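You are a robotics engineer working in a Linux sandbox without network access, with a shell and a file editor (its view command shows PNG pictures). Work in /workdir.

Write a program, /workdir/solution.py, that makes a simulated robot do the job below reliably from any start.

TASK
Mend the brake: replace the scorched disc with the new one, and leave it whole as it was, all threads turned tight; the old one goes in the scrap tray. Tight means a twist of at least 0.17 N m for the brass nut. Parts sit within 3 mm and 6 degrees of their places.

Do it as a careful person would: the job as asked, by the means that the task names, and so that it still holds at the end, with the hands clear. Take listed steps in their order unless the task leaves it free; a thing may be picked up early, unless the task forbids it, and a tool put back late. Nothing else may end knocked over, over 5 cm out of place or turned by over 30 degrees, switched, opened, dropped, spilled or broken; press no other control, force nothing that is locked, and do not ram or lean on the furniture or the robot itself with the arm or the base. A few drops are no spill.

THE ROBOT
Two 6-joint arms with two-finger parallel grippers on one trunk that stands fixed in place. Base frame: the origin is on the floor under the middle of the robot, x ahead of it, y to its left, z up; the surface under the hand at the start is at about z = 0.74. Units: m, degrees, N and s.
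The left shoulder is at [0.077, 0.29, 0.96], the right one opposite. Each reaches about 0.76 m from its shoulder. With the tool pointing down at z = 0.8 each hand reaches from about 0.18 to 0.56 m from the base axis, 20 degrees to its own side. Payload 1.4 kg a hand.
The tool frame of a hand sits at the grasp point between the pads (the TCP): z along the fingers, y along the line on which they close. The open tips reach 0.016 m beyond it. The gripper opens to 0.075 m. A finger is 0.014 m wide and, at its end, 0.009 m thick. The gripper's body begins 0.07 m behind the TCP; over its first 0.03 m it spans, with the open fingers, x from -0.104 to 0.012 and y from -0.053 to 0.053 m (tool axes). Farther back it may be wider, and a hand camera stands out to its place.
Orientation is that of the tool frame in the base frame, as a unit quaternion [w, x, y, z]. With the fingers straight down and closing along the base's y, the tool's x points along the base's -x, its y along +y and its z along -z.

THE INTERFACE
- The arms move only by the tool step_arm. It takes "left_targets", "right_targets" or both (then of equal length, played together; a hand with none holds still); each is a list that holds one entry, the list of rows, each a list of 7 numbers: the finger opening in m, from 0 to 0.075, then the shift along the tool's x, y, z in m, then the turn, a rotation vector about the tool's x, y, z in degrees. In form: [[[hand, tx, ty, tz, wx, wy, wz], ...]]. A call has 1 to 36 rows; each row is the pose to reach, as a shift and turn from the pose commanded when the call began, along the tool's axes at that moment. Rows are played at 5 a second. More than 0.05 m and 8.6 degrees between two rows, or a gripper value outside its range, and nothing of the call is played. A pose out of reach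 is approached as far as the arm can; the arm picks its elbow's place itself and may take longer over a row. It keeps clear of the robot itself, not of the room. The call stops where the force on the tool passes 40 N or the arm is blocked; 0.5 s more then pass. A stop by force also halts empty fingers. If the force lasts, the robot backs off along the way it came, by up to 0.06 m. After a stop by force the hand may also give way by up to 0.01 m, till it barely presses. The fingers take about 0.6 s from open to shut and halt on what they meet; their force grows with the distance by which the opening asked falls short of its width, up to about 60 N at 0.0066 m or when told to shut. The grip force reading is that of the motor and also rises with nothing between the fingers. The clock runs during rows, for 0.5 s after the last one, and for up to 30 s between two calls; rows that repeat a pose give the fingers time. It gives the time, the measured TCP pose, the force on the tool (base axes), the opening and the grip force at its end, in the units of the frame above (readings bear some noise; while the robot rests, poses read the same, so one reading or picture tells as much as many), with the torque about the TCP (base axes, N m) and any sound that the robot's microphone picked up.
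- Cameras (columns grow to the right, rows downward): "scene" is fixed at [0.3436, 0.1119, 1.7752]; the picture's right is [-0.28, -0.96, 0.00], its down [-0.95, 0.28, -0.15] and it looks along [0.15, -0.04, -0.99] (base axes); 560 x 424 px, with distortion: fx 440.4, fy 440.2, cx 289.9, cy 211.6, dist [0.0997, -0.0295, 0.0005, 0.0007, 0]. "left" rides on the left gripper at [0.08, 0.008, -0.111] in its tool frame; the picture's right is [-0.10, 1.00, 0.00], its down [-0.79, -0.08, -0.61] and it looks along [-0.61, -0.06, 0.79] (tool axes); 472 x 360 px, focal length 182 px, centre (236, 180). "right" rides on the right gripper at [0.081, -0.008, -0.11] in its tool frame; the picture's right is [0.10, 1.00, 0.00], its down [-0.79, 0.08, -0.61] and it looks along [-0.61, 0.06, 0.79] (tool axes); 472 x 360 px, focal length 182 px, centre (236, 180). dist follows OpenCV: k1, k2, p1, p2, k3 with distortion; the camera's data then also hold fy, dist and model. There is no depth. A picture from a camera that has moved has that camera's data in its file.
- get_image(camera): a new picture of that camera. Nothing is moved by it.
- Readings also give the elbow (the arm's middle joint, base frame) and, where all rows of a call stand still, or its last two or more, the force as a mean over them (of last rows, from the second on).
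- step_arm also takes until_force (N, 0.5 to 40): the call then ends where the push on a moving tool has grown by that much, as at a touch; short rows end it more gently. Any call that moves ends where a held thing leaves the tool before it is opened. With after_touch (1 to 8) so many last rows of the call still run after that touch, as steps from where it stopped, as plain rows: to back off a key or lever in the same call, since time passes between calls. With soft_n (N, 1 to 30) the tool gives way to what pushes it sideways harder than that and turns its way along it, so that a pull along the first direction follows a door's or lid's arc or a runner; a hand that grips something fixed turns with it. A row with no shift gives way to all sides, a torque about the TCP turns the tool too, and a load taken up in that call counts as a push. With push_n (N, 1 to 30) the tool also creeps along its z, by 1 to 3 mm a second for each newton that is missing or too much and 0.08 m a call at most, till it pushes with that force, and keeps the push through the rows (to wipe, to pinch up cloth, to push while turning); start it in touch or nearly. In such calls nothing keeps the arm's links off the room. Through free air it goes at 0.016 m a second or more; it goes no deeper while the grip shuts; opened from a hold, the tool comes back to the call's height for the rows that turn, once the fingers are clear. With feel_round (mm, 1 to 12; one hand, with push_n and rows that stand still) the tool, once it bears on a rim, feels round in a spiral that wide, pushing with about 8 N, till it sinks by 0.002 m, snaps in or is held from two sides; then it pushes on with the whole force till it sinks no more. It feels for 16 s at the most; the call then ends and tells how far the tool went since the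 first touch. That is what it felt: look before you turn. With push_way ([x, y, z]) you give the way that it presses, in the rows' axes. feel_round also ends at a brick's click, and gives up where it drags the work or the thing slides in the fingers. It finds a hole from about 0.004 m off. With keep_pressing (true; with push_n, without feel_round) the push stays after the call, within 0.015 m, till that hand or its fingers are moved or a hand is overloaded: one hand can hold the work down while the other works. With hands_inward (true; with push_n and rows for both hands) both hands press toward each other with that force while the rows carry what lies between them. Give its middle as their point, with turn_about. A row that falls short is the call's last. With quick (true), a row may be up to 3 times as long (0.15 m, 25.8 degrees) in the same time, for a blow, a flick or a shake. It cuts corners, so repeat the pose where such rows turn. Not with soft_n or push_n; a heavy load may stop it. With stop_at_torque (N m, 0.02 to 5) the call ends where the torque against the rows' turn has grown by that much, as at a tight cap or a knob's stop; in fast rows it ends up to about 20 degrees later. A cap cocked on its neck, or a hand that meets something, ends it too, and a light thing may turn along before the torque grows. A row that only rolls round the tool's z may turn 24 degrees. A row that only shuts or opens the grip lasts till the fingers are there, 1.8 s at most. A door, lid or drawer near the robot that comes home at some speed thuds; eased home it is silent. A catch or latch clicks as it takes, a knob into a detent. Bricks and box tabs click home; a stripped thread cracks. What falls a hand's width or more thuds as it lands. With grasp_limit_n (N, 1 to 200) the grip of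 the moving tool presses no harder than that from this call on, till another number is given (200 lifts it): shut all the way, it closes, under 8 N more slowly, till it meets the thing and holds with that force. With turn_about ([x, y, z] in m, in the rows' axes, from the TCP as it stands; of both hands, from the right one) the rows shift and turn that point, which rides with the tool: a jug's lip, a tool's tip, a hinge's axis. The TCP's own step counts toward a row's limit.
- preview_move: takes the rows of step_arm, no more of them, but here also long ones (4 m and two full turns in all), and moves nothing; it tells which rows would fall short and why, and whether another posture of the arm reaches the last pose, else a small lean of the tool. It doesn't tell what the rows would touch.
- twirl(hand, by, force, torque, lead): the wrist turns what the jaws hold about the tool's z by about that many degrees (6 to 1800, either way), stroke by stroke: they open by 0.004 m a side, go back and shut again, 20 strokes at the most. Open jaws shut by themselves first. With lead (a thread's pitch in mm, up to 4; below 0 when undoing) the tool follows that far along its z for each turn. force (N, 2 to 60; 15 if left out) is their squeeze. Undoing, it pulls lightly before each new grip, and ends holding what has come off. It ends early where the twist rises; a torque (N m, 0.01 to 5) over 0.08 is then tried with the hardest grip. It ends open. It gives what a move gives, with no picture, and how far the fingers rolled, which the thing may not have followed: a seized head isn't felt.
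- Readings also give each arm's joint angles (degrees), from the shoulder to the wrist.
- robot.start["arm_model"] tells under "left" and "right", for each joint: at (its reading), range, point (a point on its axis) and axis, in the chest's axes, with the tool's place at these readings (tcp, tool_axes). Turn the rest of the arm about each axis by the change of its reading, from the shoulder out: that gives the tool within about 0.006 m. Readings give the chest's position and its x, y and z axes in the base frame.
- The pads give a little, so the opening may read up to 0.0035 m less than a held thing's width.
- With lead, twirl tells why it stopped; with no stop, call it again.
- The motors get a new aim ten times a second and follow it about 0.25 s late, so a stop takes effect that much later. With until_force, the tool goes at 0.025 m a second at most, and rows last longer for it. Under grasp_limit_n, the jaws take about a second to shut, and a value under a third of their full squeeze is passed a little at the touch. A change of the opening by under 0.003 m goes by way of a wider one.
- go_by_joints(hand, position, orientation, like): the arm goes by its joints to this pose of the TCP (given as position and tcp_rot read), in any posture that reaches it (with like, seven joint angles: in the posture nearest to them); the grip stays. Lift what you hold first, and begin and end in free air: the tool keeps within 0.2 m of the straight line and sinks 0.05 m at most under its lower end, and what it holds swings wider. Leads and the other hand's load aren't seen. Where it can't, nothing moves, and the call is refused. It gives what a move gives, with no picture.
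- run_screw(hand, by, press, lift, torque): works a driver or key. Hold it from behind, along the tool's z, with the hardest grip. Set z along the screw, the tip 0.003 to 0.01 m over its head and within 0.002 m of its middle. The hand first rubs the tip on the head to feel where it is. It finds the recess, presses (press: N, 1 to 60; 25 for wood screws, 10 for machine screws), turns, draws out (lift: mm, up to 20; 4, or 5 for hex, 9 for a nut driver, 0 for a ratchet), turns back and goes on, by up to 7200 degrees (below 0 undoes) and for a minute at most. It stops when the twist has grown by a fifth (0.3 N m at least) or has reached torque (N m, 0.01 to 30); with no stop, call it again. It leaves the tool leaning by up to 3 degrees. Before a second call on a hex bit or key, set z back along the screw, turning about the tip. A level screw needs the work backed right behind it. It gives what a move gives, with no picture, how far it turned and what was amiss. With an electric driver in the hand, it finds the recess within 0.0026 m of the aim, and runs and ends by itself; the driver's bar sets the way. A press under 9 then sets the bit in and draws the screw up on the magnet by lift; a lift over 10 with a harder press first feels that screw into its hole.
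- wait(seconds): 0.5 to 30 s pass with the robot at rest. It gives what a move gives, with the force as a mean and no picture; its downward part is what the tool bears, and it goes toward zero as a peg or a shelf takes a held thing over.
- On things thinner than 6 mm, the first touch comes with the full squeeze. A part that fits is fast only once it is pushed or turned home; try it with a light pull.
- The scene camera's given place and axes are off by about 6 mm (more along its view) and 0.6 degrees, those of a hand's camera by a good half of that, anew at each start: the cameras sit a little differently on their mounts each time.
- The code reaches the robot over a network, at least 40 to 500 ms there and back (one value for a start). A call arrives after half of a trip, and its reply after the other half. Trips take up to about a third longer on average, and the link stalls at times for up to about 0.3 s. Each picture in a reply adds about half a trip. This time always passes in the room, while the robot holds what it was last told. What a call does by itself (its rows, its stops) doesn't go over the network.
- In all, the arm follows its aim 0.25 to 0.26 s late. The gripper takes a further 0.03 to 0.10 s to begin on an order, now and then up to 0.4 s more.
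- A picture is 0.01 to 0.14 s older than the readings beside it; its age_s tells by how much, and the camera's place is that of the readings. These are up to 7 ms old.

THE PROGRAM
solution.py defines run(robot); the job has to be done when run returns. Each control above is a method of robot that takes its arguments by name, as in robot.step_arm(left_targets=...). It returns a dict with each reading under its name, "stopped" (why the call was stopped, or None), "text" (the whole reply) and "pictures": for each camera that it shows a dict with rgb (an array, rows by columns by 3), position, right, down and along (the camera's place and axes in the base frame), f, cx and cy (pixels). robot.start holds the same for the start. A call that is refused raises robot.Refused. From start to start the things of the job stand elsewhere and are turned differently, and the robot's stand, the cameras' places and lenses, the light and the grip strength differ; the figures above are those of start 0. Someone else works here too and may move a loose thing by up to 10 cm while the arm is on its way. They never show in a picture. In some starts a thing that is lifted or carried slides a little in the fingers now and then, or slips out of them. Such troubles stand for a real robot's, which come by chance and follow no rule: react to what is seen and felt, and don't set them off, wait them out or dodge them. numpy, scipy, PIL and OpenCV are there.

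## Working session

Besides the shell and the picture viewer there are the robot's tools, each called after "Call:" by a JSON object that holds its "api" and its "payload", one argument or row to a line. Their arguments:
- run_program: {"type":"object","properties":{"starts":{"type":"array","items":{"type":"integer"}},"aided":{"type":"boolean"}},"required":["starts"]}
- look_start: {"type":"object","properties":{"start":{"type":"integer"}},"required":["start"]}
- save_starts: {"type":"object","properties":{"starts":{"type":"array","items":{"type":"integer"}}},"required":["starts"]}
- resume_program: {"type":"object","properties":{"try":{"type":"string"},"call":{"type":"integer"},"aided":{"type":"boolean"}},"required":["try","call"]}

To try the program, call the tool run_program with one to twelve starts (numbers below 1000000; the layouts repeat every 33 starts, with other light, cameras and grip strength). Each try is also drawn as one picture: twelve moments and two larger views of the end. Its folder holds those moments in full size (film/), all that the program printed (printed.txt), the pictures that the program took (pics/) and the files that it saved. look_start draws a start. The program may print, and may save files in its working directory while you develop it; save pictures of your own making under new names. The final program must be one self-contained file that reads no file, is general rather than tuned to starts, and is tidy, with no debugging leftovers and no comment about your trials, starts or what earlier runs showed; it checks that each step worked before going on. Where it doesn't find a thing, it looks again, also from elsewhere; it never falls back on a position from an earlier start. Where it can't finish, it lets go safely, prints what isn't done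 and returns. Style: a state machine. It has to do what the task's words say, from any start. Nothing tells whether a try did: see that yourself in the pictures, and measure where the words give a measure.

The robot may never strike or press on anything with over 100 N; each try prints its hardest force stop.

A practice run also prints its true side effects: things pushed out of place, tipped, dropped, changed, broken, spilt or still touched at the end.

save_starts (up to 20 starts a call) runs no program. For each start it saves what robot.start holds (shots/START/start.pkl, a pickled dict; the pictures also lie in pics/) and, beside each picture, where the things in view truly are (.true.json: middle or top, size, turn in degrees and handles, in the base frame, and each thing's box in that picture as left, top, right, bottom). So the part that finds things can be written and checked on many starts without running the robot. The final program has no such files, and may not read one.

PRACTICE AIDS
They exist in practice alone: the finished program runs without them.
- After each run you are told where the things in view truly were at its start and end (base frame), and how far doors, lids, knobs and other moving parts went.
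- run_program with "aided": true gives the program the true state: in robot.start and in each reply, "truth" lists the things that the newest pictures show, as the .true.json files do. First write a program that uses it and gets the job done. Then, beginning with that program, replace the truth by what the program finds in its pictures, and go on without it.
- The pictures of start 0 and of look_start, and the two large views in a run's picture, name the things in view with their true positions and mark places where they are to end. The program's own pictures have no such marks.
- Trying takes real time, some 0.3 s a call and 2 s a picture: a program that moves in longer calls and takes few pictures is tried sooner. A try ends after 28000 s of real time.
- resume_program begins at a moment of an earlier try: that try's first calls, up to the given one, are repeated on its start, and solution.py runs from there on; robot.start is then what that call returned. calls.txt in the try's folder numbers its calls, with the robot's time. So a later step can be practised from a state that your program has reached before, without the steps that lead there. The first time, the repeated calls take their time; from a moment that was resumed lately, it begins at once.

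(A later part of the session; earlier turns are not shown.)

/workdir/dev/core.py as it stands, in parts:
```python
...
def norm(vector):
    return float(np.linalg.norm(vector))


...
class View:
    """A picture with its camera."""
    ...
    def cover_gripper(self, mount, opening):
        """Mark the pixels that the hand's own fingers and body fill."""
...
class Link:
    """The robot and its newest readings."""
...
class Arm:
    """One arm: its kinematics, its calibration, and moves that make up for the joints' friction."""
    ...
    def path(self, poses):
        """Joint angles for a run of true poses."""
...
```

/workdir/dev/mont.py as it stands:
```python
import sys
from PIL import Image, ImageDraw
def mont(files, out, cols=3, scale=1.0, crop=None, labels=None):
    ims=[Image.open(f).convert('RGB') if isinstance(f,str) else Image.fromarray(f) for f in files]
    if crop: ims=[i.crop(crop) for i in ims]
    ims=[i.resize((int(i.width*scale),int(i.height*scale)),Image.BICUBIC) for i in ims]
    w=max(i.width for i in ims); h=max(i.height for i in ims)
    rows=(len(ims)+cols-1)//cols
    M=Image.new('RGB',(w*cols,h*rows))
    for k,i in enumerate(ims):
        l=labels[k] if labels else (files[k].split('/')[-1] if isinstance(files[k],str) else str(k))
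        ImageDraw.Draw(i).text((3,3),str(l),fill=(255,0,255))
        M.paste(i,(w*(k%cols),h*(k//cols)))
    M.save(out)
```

View /tmp/m2.png

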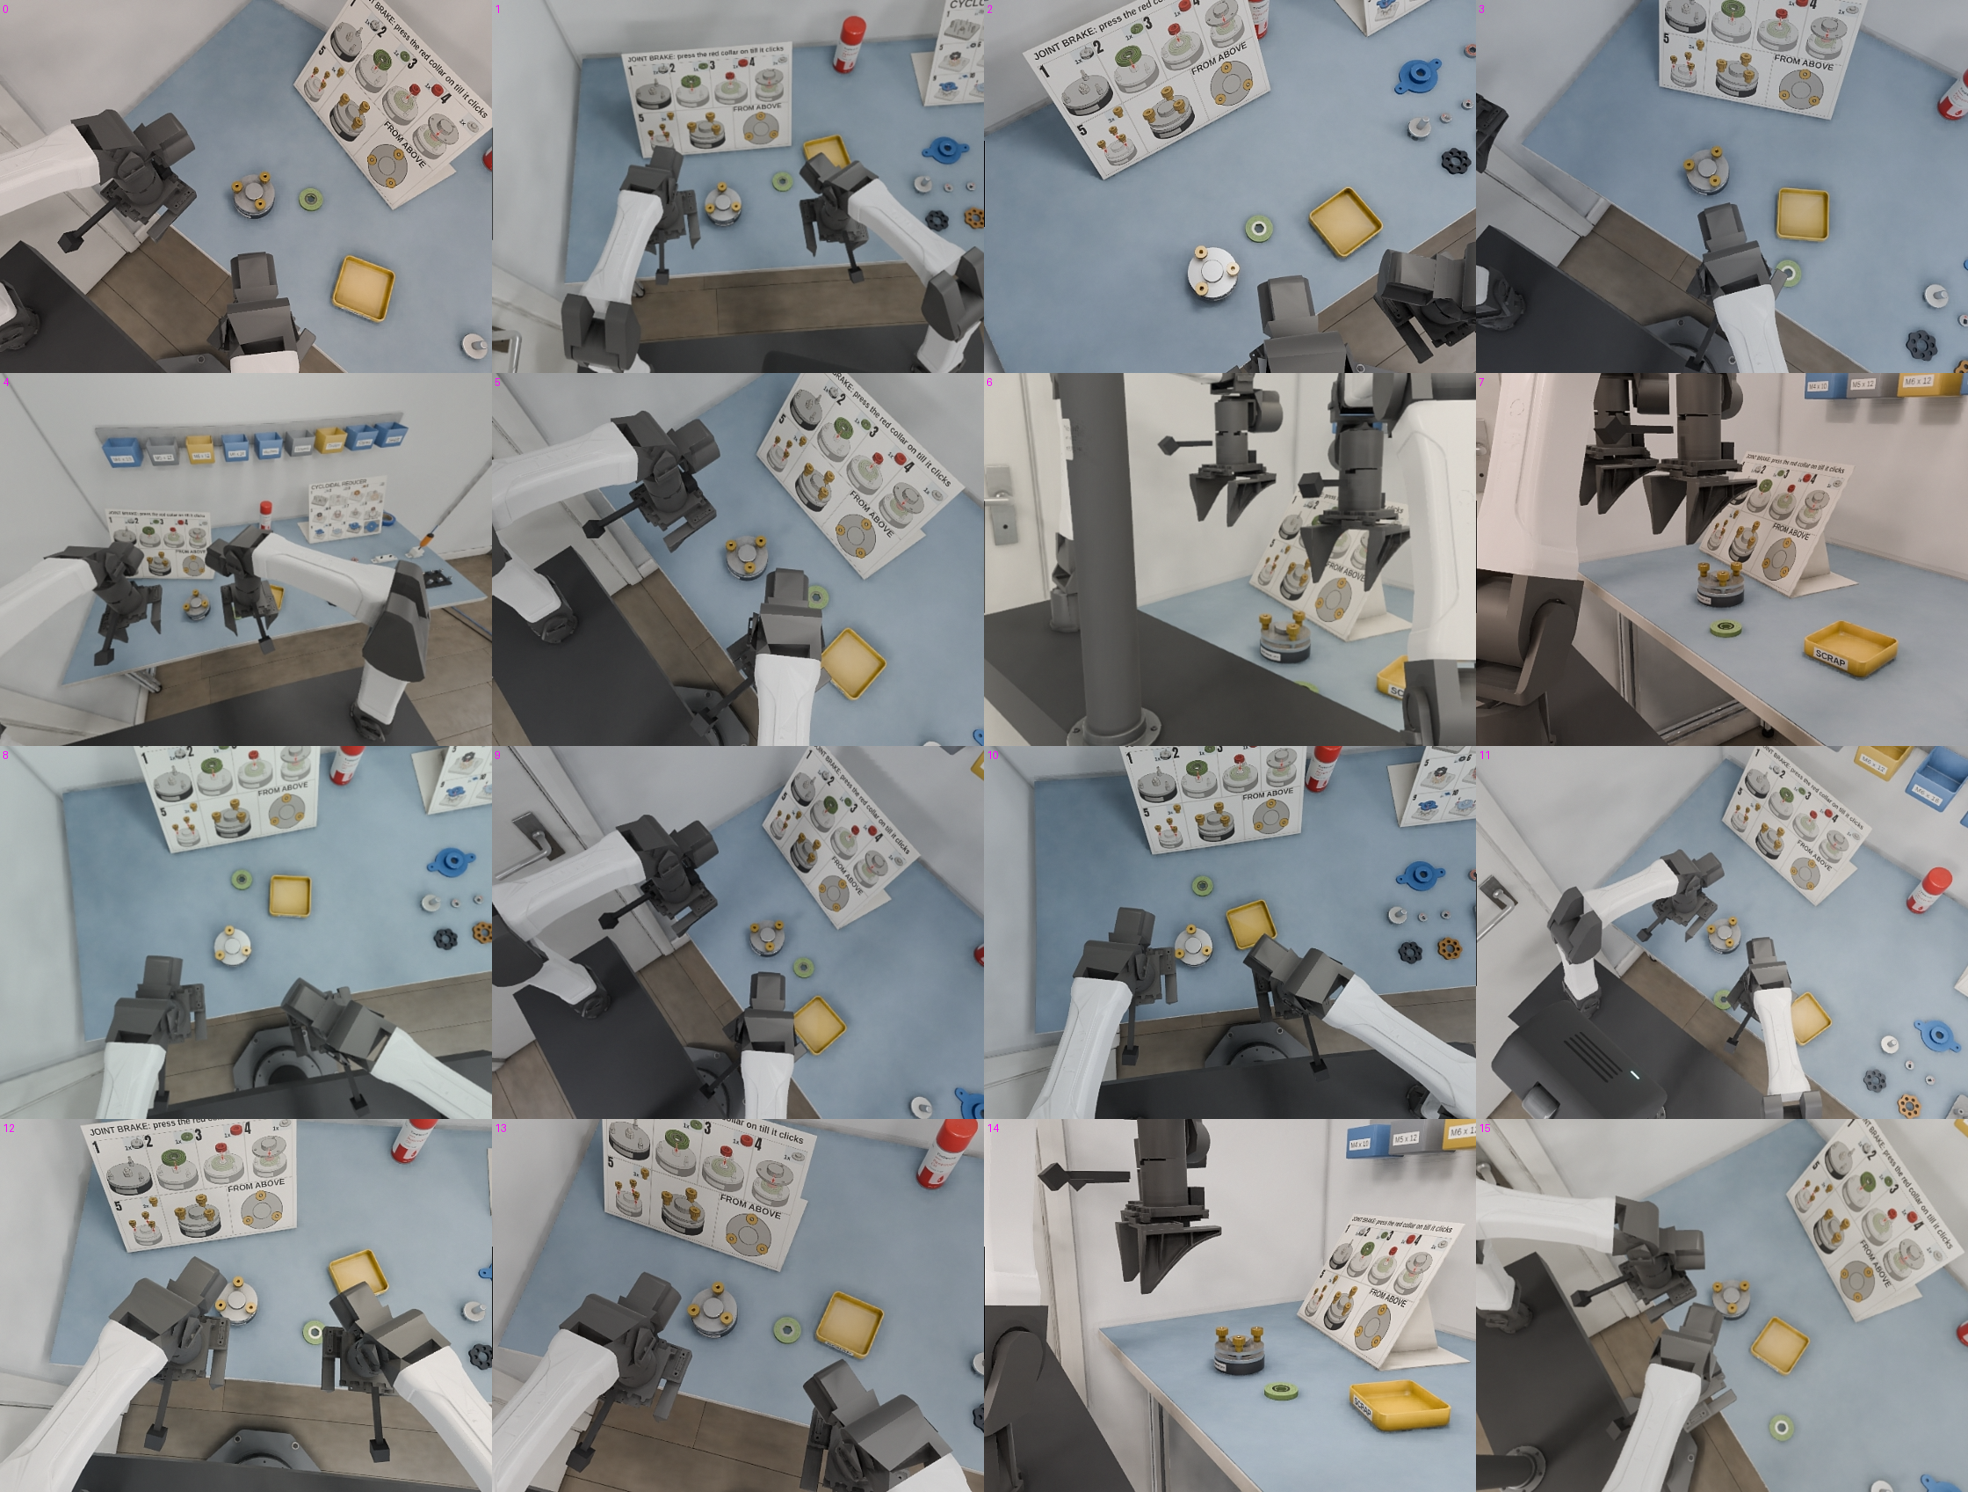

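```bash
cd /workdir; cat > /tmp/t.py <<'E'
import sys,pickle,json,glob; sys.path.insert(0,'dev')
from core import *
from mont import mont
np.set_printoptions(precision=2,suppress=True,linewidth=220)
def tint(v):
    lab=cv2.GaussianBlur(v.lab,(0,0),1.0)
    t=lab[...,1:]/(lab[...,:1]+16); ok=(lab[...,0]>30)&(v.covered==0)
    w=t[ok]; ref=np.median(w[w[:,1]<=np.percentile(w[:,1],30)],0)
    return t-ref,ref,lab[...,0]
pics=[]
for s in (1,5,10,14,22,23,28,31):
    st=pickle.load(open(f'shots/{s}/start.pkl','rb')); pics.append(st['pictures']['left'])
for r,i in (('010_start14',281),('010_start14',285),('010_start7',-1),('010_start10',5),('010_start5',76),('010_start1',5),('010_start23',5),('011_start14',-7)):
    L=pickle.load(open(f'runs/{r}/log.pkl','rb')); pics.append(L[i][2]['pictures']['left'])
out=[]
for p in pics:
    v=View(p); t,ref,Lm=tint(v); u,w=t[...,0],t[...,1]; print(ref,end=' ')
    m=np.zeros(v.rgb.shape,np.uint8)+128
    m[(np.hypot(u,w)<.06)&(Lm>20)]=(0,0,200)
    m[Lm<=20]=0
    m[(w>.35)&(u>-.2*w)&(u<.55*w)&(Lm>20)]=(255,200,0)
    m[(w>.25)&(u<-.25*w)]=(0,255,0)
    m[(u>.35)&(u>.7*w)]=(255,0,0)
    m[(u>.1)&(w>.17)&(Lm<30)&(u<.35)]=(120,60,0)
    out.append(np.vstack([v.rgb,m]))
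mont(out,'/tmp/m.png',cols=8,scale=.52)
E
python3 /tmp/t.py
```

```text
Traceback (most recent call last):
  File "/tmp/t.py", line 14, in <module>
    L=pickle.load(open(f'runs/{r}/log.pkl','rb')); pics.append(L[i][2]['pictures']['left'])
                                                               ~~~~~~~~~~~~~~~~~~~^^^^^^^^
KeyError: 'left'
```

View /tmp/m.png

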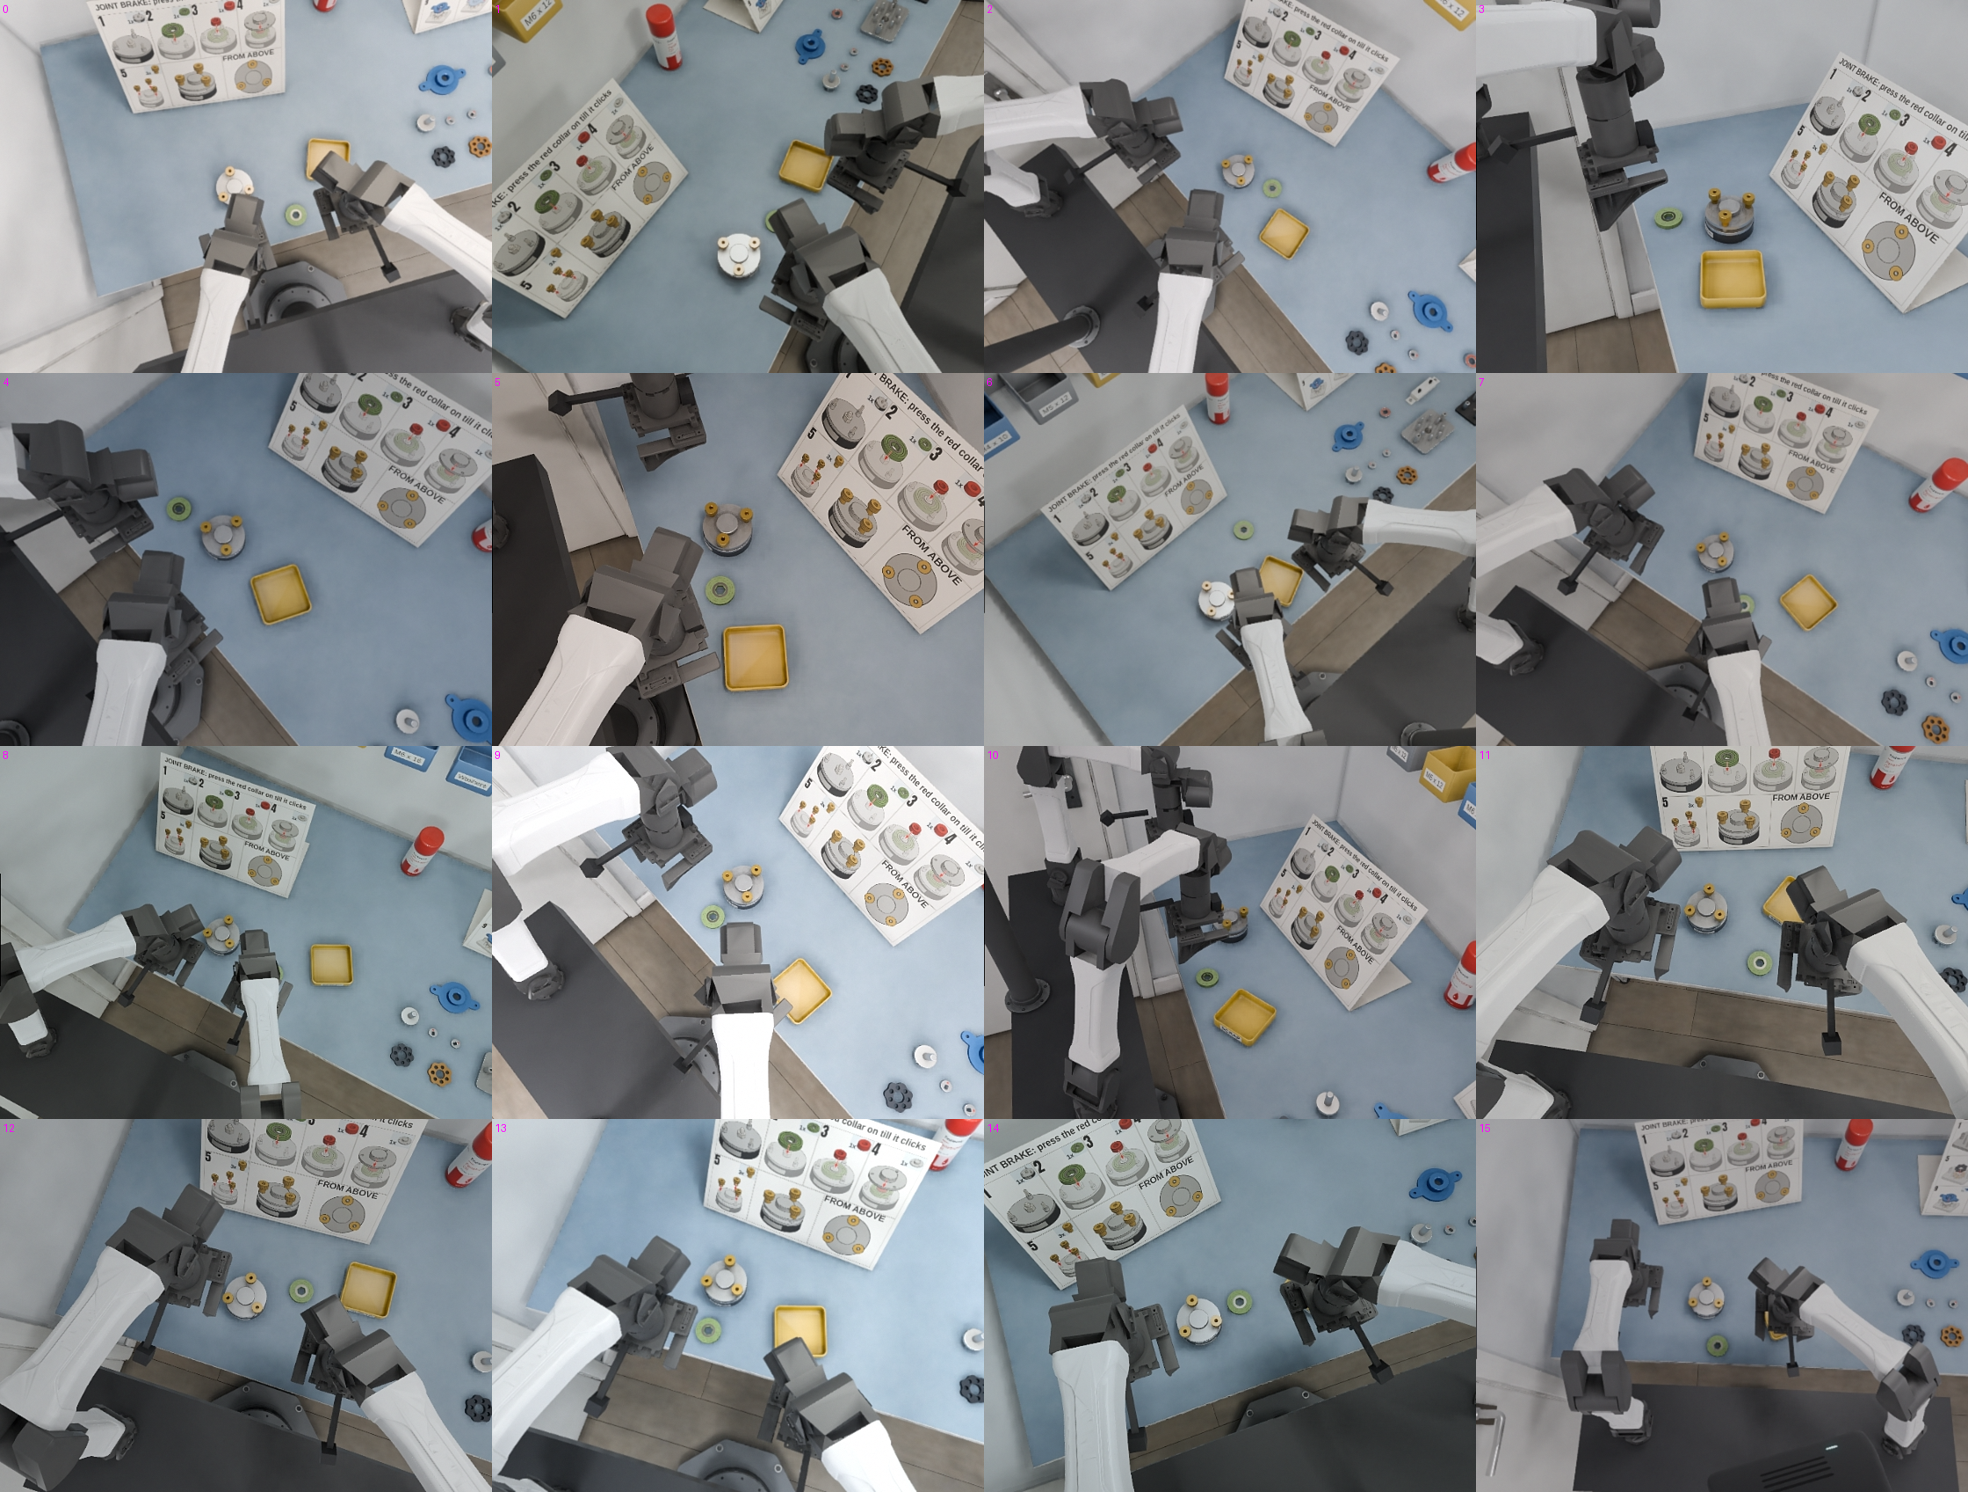

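```bash
cd /workdir; sed -i "s/pics.append(L\[i\]\[2\]\['pictures'\]\['left'\])/pics.append([l for l in L[i:] if l[0]=='get_image'][0][2]['pictures']['left'])/; s/('010_start7',-1)/('010_start7',-5)/" /tmp/t.py; python3 /tmp/t.py
```

```text
[-0.04 -0.07] [-0.05 -0.17] [-0.05 -0.15] [-0.05 -0.09] [-0.03 -0.1 ] [-0.04  0.01] [-0.02 -0.04] [-0.02 -0.08] [-0.05 -0.1 ] [-0.05 -0.1 ] [-0.01 -0.09] [-0.05 -0.18] [-0.05 -0.19] [-0.05 -0.09] [-0.05 -0.01] [-0.05 -0.1 ] 
```

View /tmp/m.png

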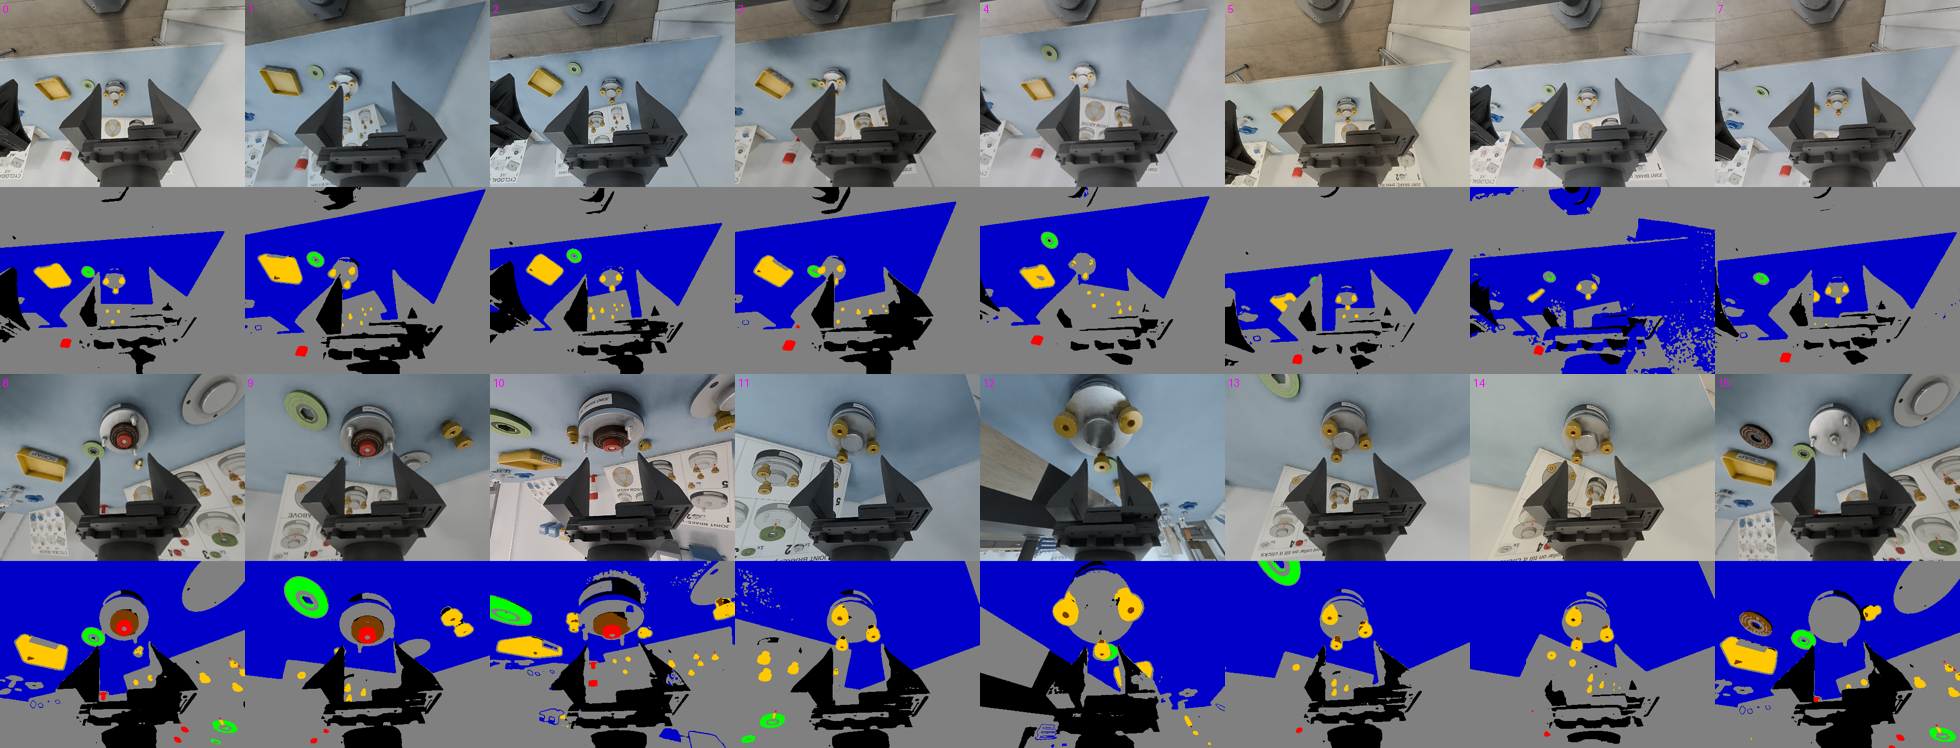

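```bash
cd /workdir; cat > /tmp/t.py <<'E'
import sys,pickle,json,glob; sys.path.insert(0,'dev')
from core import *
np.set_printoptions(precision=2,suppress=True,linewidth=220)
for s in range(0,33):
    st=pickle.load(open(f'shots/{s}/start.pkl','rb'))
    class R: start=st
    line='%2d'%s
    for side in ('left','right'):
        A=Arm(Link(R),side); v=View(st['pictures'][side]); v.cover_gripper(A.mount,.075)
        lab=cv2.GaussianBlur(v.lab,(0,0),1.0); t=lab[...,1:]/(lab[...,:1]+16)
        g=np.median(t[275:345,195:275].reshape(-1,2),0)
        ok=(lab[...,0]>30)&(v.covered==0); w=t[ok]; tab=np.median(w[w[:,1]<=np.percentile(w[:,1],25)],0)
        br=(lab[...,0]>np.percentile(lab[...,0][ok],92))&(v.covered==0); wh=np.median(t[br],0)
        sc=np.linalg.norm(tab-g)
        y=t[(v.covered==0)&(t[...,1]-g[1]>2.5*sc)]-g
        line+=f' | grip {g} tab-g {tab-g} white-g {wh-g} yel {np.median(y,0)/sc if len(y) else 0}'
    print(line)
E
python3 /tmp/t.py 2>&1 | cut -c1-200
```

```text
 0 | grip [-0.01 -0.02] tab-g [-0.03 -0.06] white-g [-0.01  0.  ] yel [0.22 4.35] | grip [0.02 0.01] tab-g [-0.03 -0.05] white-g [-0.03 -0.03] yel [0.49 2.78]
 1 | grip [-0.    0.05] tab-g [-0.04 -0.13] white-g [-0.01 -0.04] yel [0.25 3.53] | grip [0.01 0.07] tab-g [-0.04 -0.13] white-g [-0.03 -0.11] yel [0.35 3.24]
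 2 | grip [-0.   -0.01] tab-g [-0.03 -0.1 ] white-g [-0.01 -0.01] yel [0.19 4.55] | grip [-0.01  0.01] tab-g [-0.03 -0.09] white-g [-0.01 -0.02] yel [0.24 3.91]
 3 | grip [0.02 0.05] tab-g [-0.04 -0.09] white-g [-0.02 -0.02] yel [0.28 3.61] | grip [0.02 0.02] tab-g [-0.04 -0.08] white-g [-0.03 -0.07] yel [0.23 3.82]
 4 | grip [ 0.01 -0.03] tab-g [-0.04 -0.11] white-g [-0.01  0.  ] yel [0.16 4.35] | grip [ 0.01 -0.03] tab-g [-0.04 -0.1 ] white-g [-0.04 -0.07] yel [0.13 4.75]
 5 | grip [-0.02 -0.03] tab-g [-0.03 -0.16] white-g [-0.03 -0.1 ] yel [0.06 3.58] | grip [0.04 0.06] tab-g [-0.05 -0.12] white-g [-0.04 -0.1 ] yel [0.29 3.15]
 6 | grip [0.02 0.04] tab-g [-0.04 -0.11] white-g [-0.01 -0.04] yel [0.29 3.73] | grip [0.   0.04] tab-g [-0.04 -0.11] white-g [-0.03 -0.09] yel [0.26 3.39]
 7 | grip [0.03 0.01] tab-g [-0.04 -0.09] white-g [-0.01 -0.  ] yel [0.3  4.79] | grip [ 0.03 -0.01] tab-g [-0.04 -0.07] white-g [-0.03 -0.06] yel [0.19 4.63]
 8 | grip [-0.    0.07] tab-g [-0.04 -0.13] white-g [-0.01 -0.05] yel [0.24 3.43] | grip [-0.01  0.06] tab-g [-0.03 -0.13] white-g [-0.03 -0.12] yel [0.18 3.07]
 9 | grip [ 0.02 -0.01] tab-g [-0.04 -0.08] white-g [-0.01 -0.01] yel [0.24 4.3 ] | grip [0.01 0.  ] tab-g [-0.03 -0.06] white-g [-0.03 -0.05] yel [0.23 3.72]
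10 | grip [-0.02 -0.06] tab-g [-0.03 -0.11] white-g [-0.01  0.  ] yel [-0.    4.59] | grip [-0.   -0.01] tab-g [-0.04 -0.09] white-g [-0.03 -0.06] yel [0.22 4.35]
11 | grip [ 0.02 -0.  ] tab-g [-0.04 -0.07] white-g [-0.01  0.01] yel [0.28 5.21] | grip [ 0.   -0.02] tab-g [-0.04 -0.08] white-g [-0.03 -0.05] yel [0.2  5.09]
12 | grip [-0.01 -0.03] tab-g [-0.04 -0.14] white-g [-0.01 -0.01] yel [0.09 3.43] | grip [0.01 0.01] tab-g [-0.04 -0.12] white-g [-0.03 -0.07] yel [0.19 3.39]
13 | grip [ 0.01 -0.05] tab-g [-0.03 -0.06] white-g [-0.    0.03] yel [0.4  2.72] | grip [ 0.   -0.03] tab-g [-0.02 -0.03] white-g [-0.02 -0.02] yel [0.57 3.66]
14 | grip [-0.01  0.04] tab-g [-0.05 -0.14] white-g [-0.   -0.03] yel [0.25 3.12] | grip [-0.01  0.05] tab-g [-0.04 -0.13] white-g [-0.03 -0.1 ] yel [0.28 3.21]
15 | grip [ 0.01 -0.04] tab-g [-0.04 -0.12] white-g [-0.02  0.  ] yel [0.09 3.98] | grip [ 0.03 -0.03] tab-g [-0.04 -0.11] white-g [-0.04 -0.06] yel [0.13 3.4 ]
16 | grip [0.01 0.02] tab-g [-0.04 -0.1 ] white-g [-0.01 -0.02] yel [0.26 4.22] | grip [0.01 0.01] tab-g [-0.03 -0.08] white-g [-0.03 -0.08] yel [0.27 4.08]
17 | grip [0.   0.05] tab-g [-0.04 -0.13] white-g [-0.01 -0.03] yel [0.27 3.81] | grip [-0.02  0.05] tab-g [-0.04 -0.12] white-g [-0.03 -0.1 ] yel [0.23 3.45]
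18 | grip [ 0.   -0.02] tab-g [-0.03 -0.06] white-g [-0.01 -0.01] yel [0.08 4.78] | grip [0.01 0.01] tab-g [-0.03 -0.06] white-g [-0.01  0.  ] yel [0.18 3.61]
19 | grip [ 0.01 -0.05] tab-g [-0.03 -0.04] white-g [-0.01  0.04] yel [0.28 2.79] | grip [ 0.01 -0.06] tab-g [-0.03 -0.06] white-g [-0.03 -0.04] yel [0.13 4.57]
20 | grip [-0.    0.01] tab-g [-0.03 -0.1 ] white-g [-0.01 -0.02] yel [0.2  3.93] | grip [-0.01  0.03] tab-g [-0.03 -0.09] white-g [-0.02 -0.08] yel [0.3  3.64]
21 | grip [ 0.02 -0.02] tab-g [-0.04 -0.12] white-g [-0.01 -0.02] yel [0.15 3.95] | grip [0.01 0.02] tab-g [-0.04 -0.1 ] white-g [-0.03 -0.08] yel [0.29 3.72]
22 | grip [ 0.   -0.01] tab-g [-0.03 -0.1 ] white-g [-0.   -0.01] yel [0.21 3.48] | grip [0.02 0.05] tab-g [-0.04 -0.08] white-g [-0.02 -0.05] yel [0.43 3.47]
23 | grip [0.02 0.15] tab-g [-0.06 -0.14] white-g [-0.03 -0.07] yel [0.42 3.34] | grip [0.04 0.07] tab-g [-0.05 -0.15] white-g [-0.05 -0.14] yel [0.95 2.89]
24 | grip [-0.01 -0.03] tab-g [-0.04 -0.08] white-g [-0.02 -0.  ] yel [0.07 4.66] | grip [ 0.   -0.02] tab-g [-0.04 -0.07] white-g [-0.03 -0.05] yel [0.07 5.07]
25 | grip [ 0.01 -0.04] tab-g [-0.04 -0.12] white-g [-0.01 -0.01] yel [0.12 4.53] | grip [ 0.01 -0.02] tab-g [-0.04 -0.08] white-g [-0.04 -0.06] yel [0.21 4.86]
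26 | grip [0.01 0.01] tab-g [-0.05 -0.12] white-g [-0.01 -0.01] yel [0.28 4.31] | grip [-0.01 -0.01] tab-g [-0.04 -0.1 ] white-g [-0.03 -0.07] yel [0.21 4.94]
27 | grip [0.01 0.  ] tab-g [-0.04 -0.08] white-g [-0.01  0.  ] yel [0.23 4.27] | grip [0.04 0.03] tab-g [-0.04 -0.06] white-g [-0.04 -0.05] yel [-0.25  3.88]
28 | grip [-0.01 -0.01] tab-g [-0.02 -0.05] white-g [0.01 0.02] yel [0.49 2.94] | grip [-0.02 -0.02] tab-g [-0.02 -0.05] white-g [-0.01 -0.03] yel [0.45 2.92]
29 | grip [0.03 0.04] tab-g [-0.04 -0.1 ] white-g [-0.02 -0.03] yel [0.28 3.51] | grip [0.04 0.06] tab-g [-0.05 -0.1 ] white-g [-0.04 -0.09] yel [0.25 3.32]
30 | grip [0.02 0.07] tab-g [-0.05 -0.13] white-g [-0.02 -0.04] yel [0.26 3.25] | grip [0.02 0.05] tab-g [-0.04 -0.12] white-g [-0.04 -0.11] yel [0.89 2.81]
31 | grip [0.02 0.04] tab-g [-0.04 -0.13] white-g [-0.02 -0.06] yel [0.23 3.24] | grip [0.01 0.09] tab-g [-0.04 -0.11] white-g [-0.04 -0.11] yel [0.85 2.99]
32 | grip [0.01 0.02] tab-g [-0.05 -0.1 ] white-g [-0.02 -0.  ] yel [0.32 4.65] | grip [ 0.02 -0.02] tab-g [-0.05 -0.1 ] white-g [-0.04 -0.07] yel [0.21 4.42]
```

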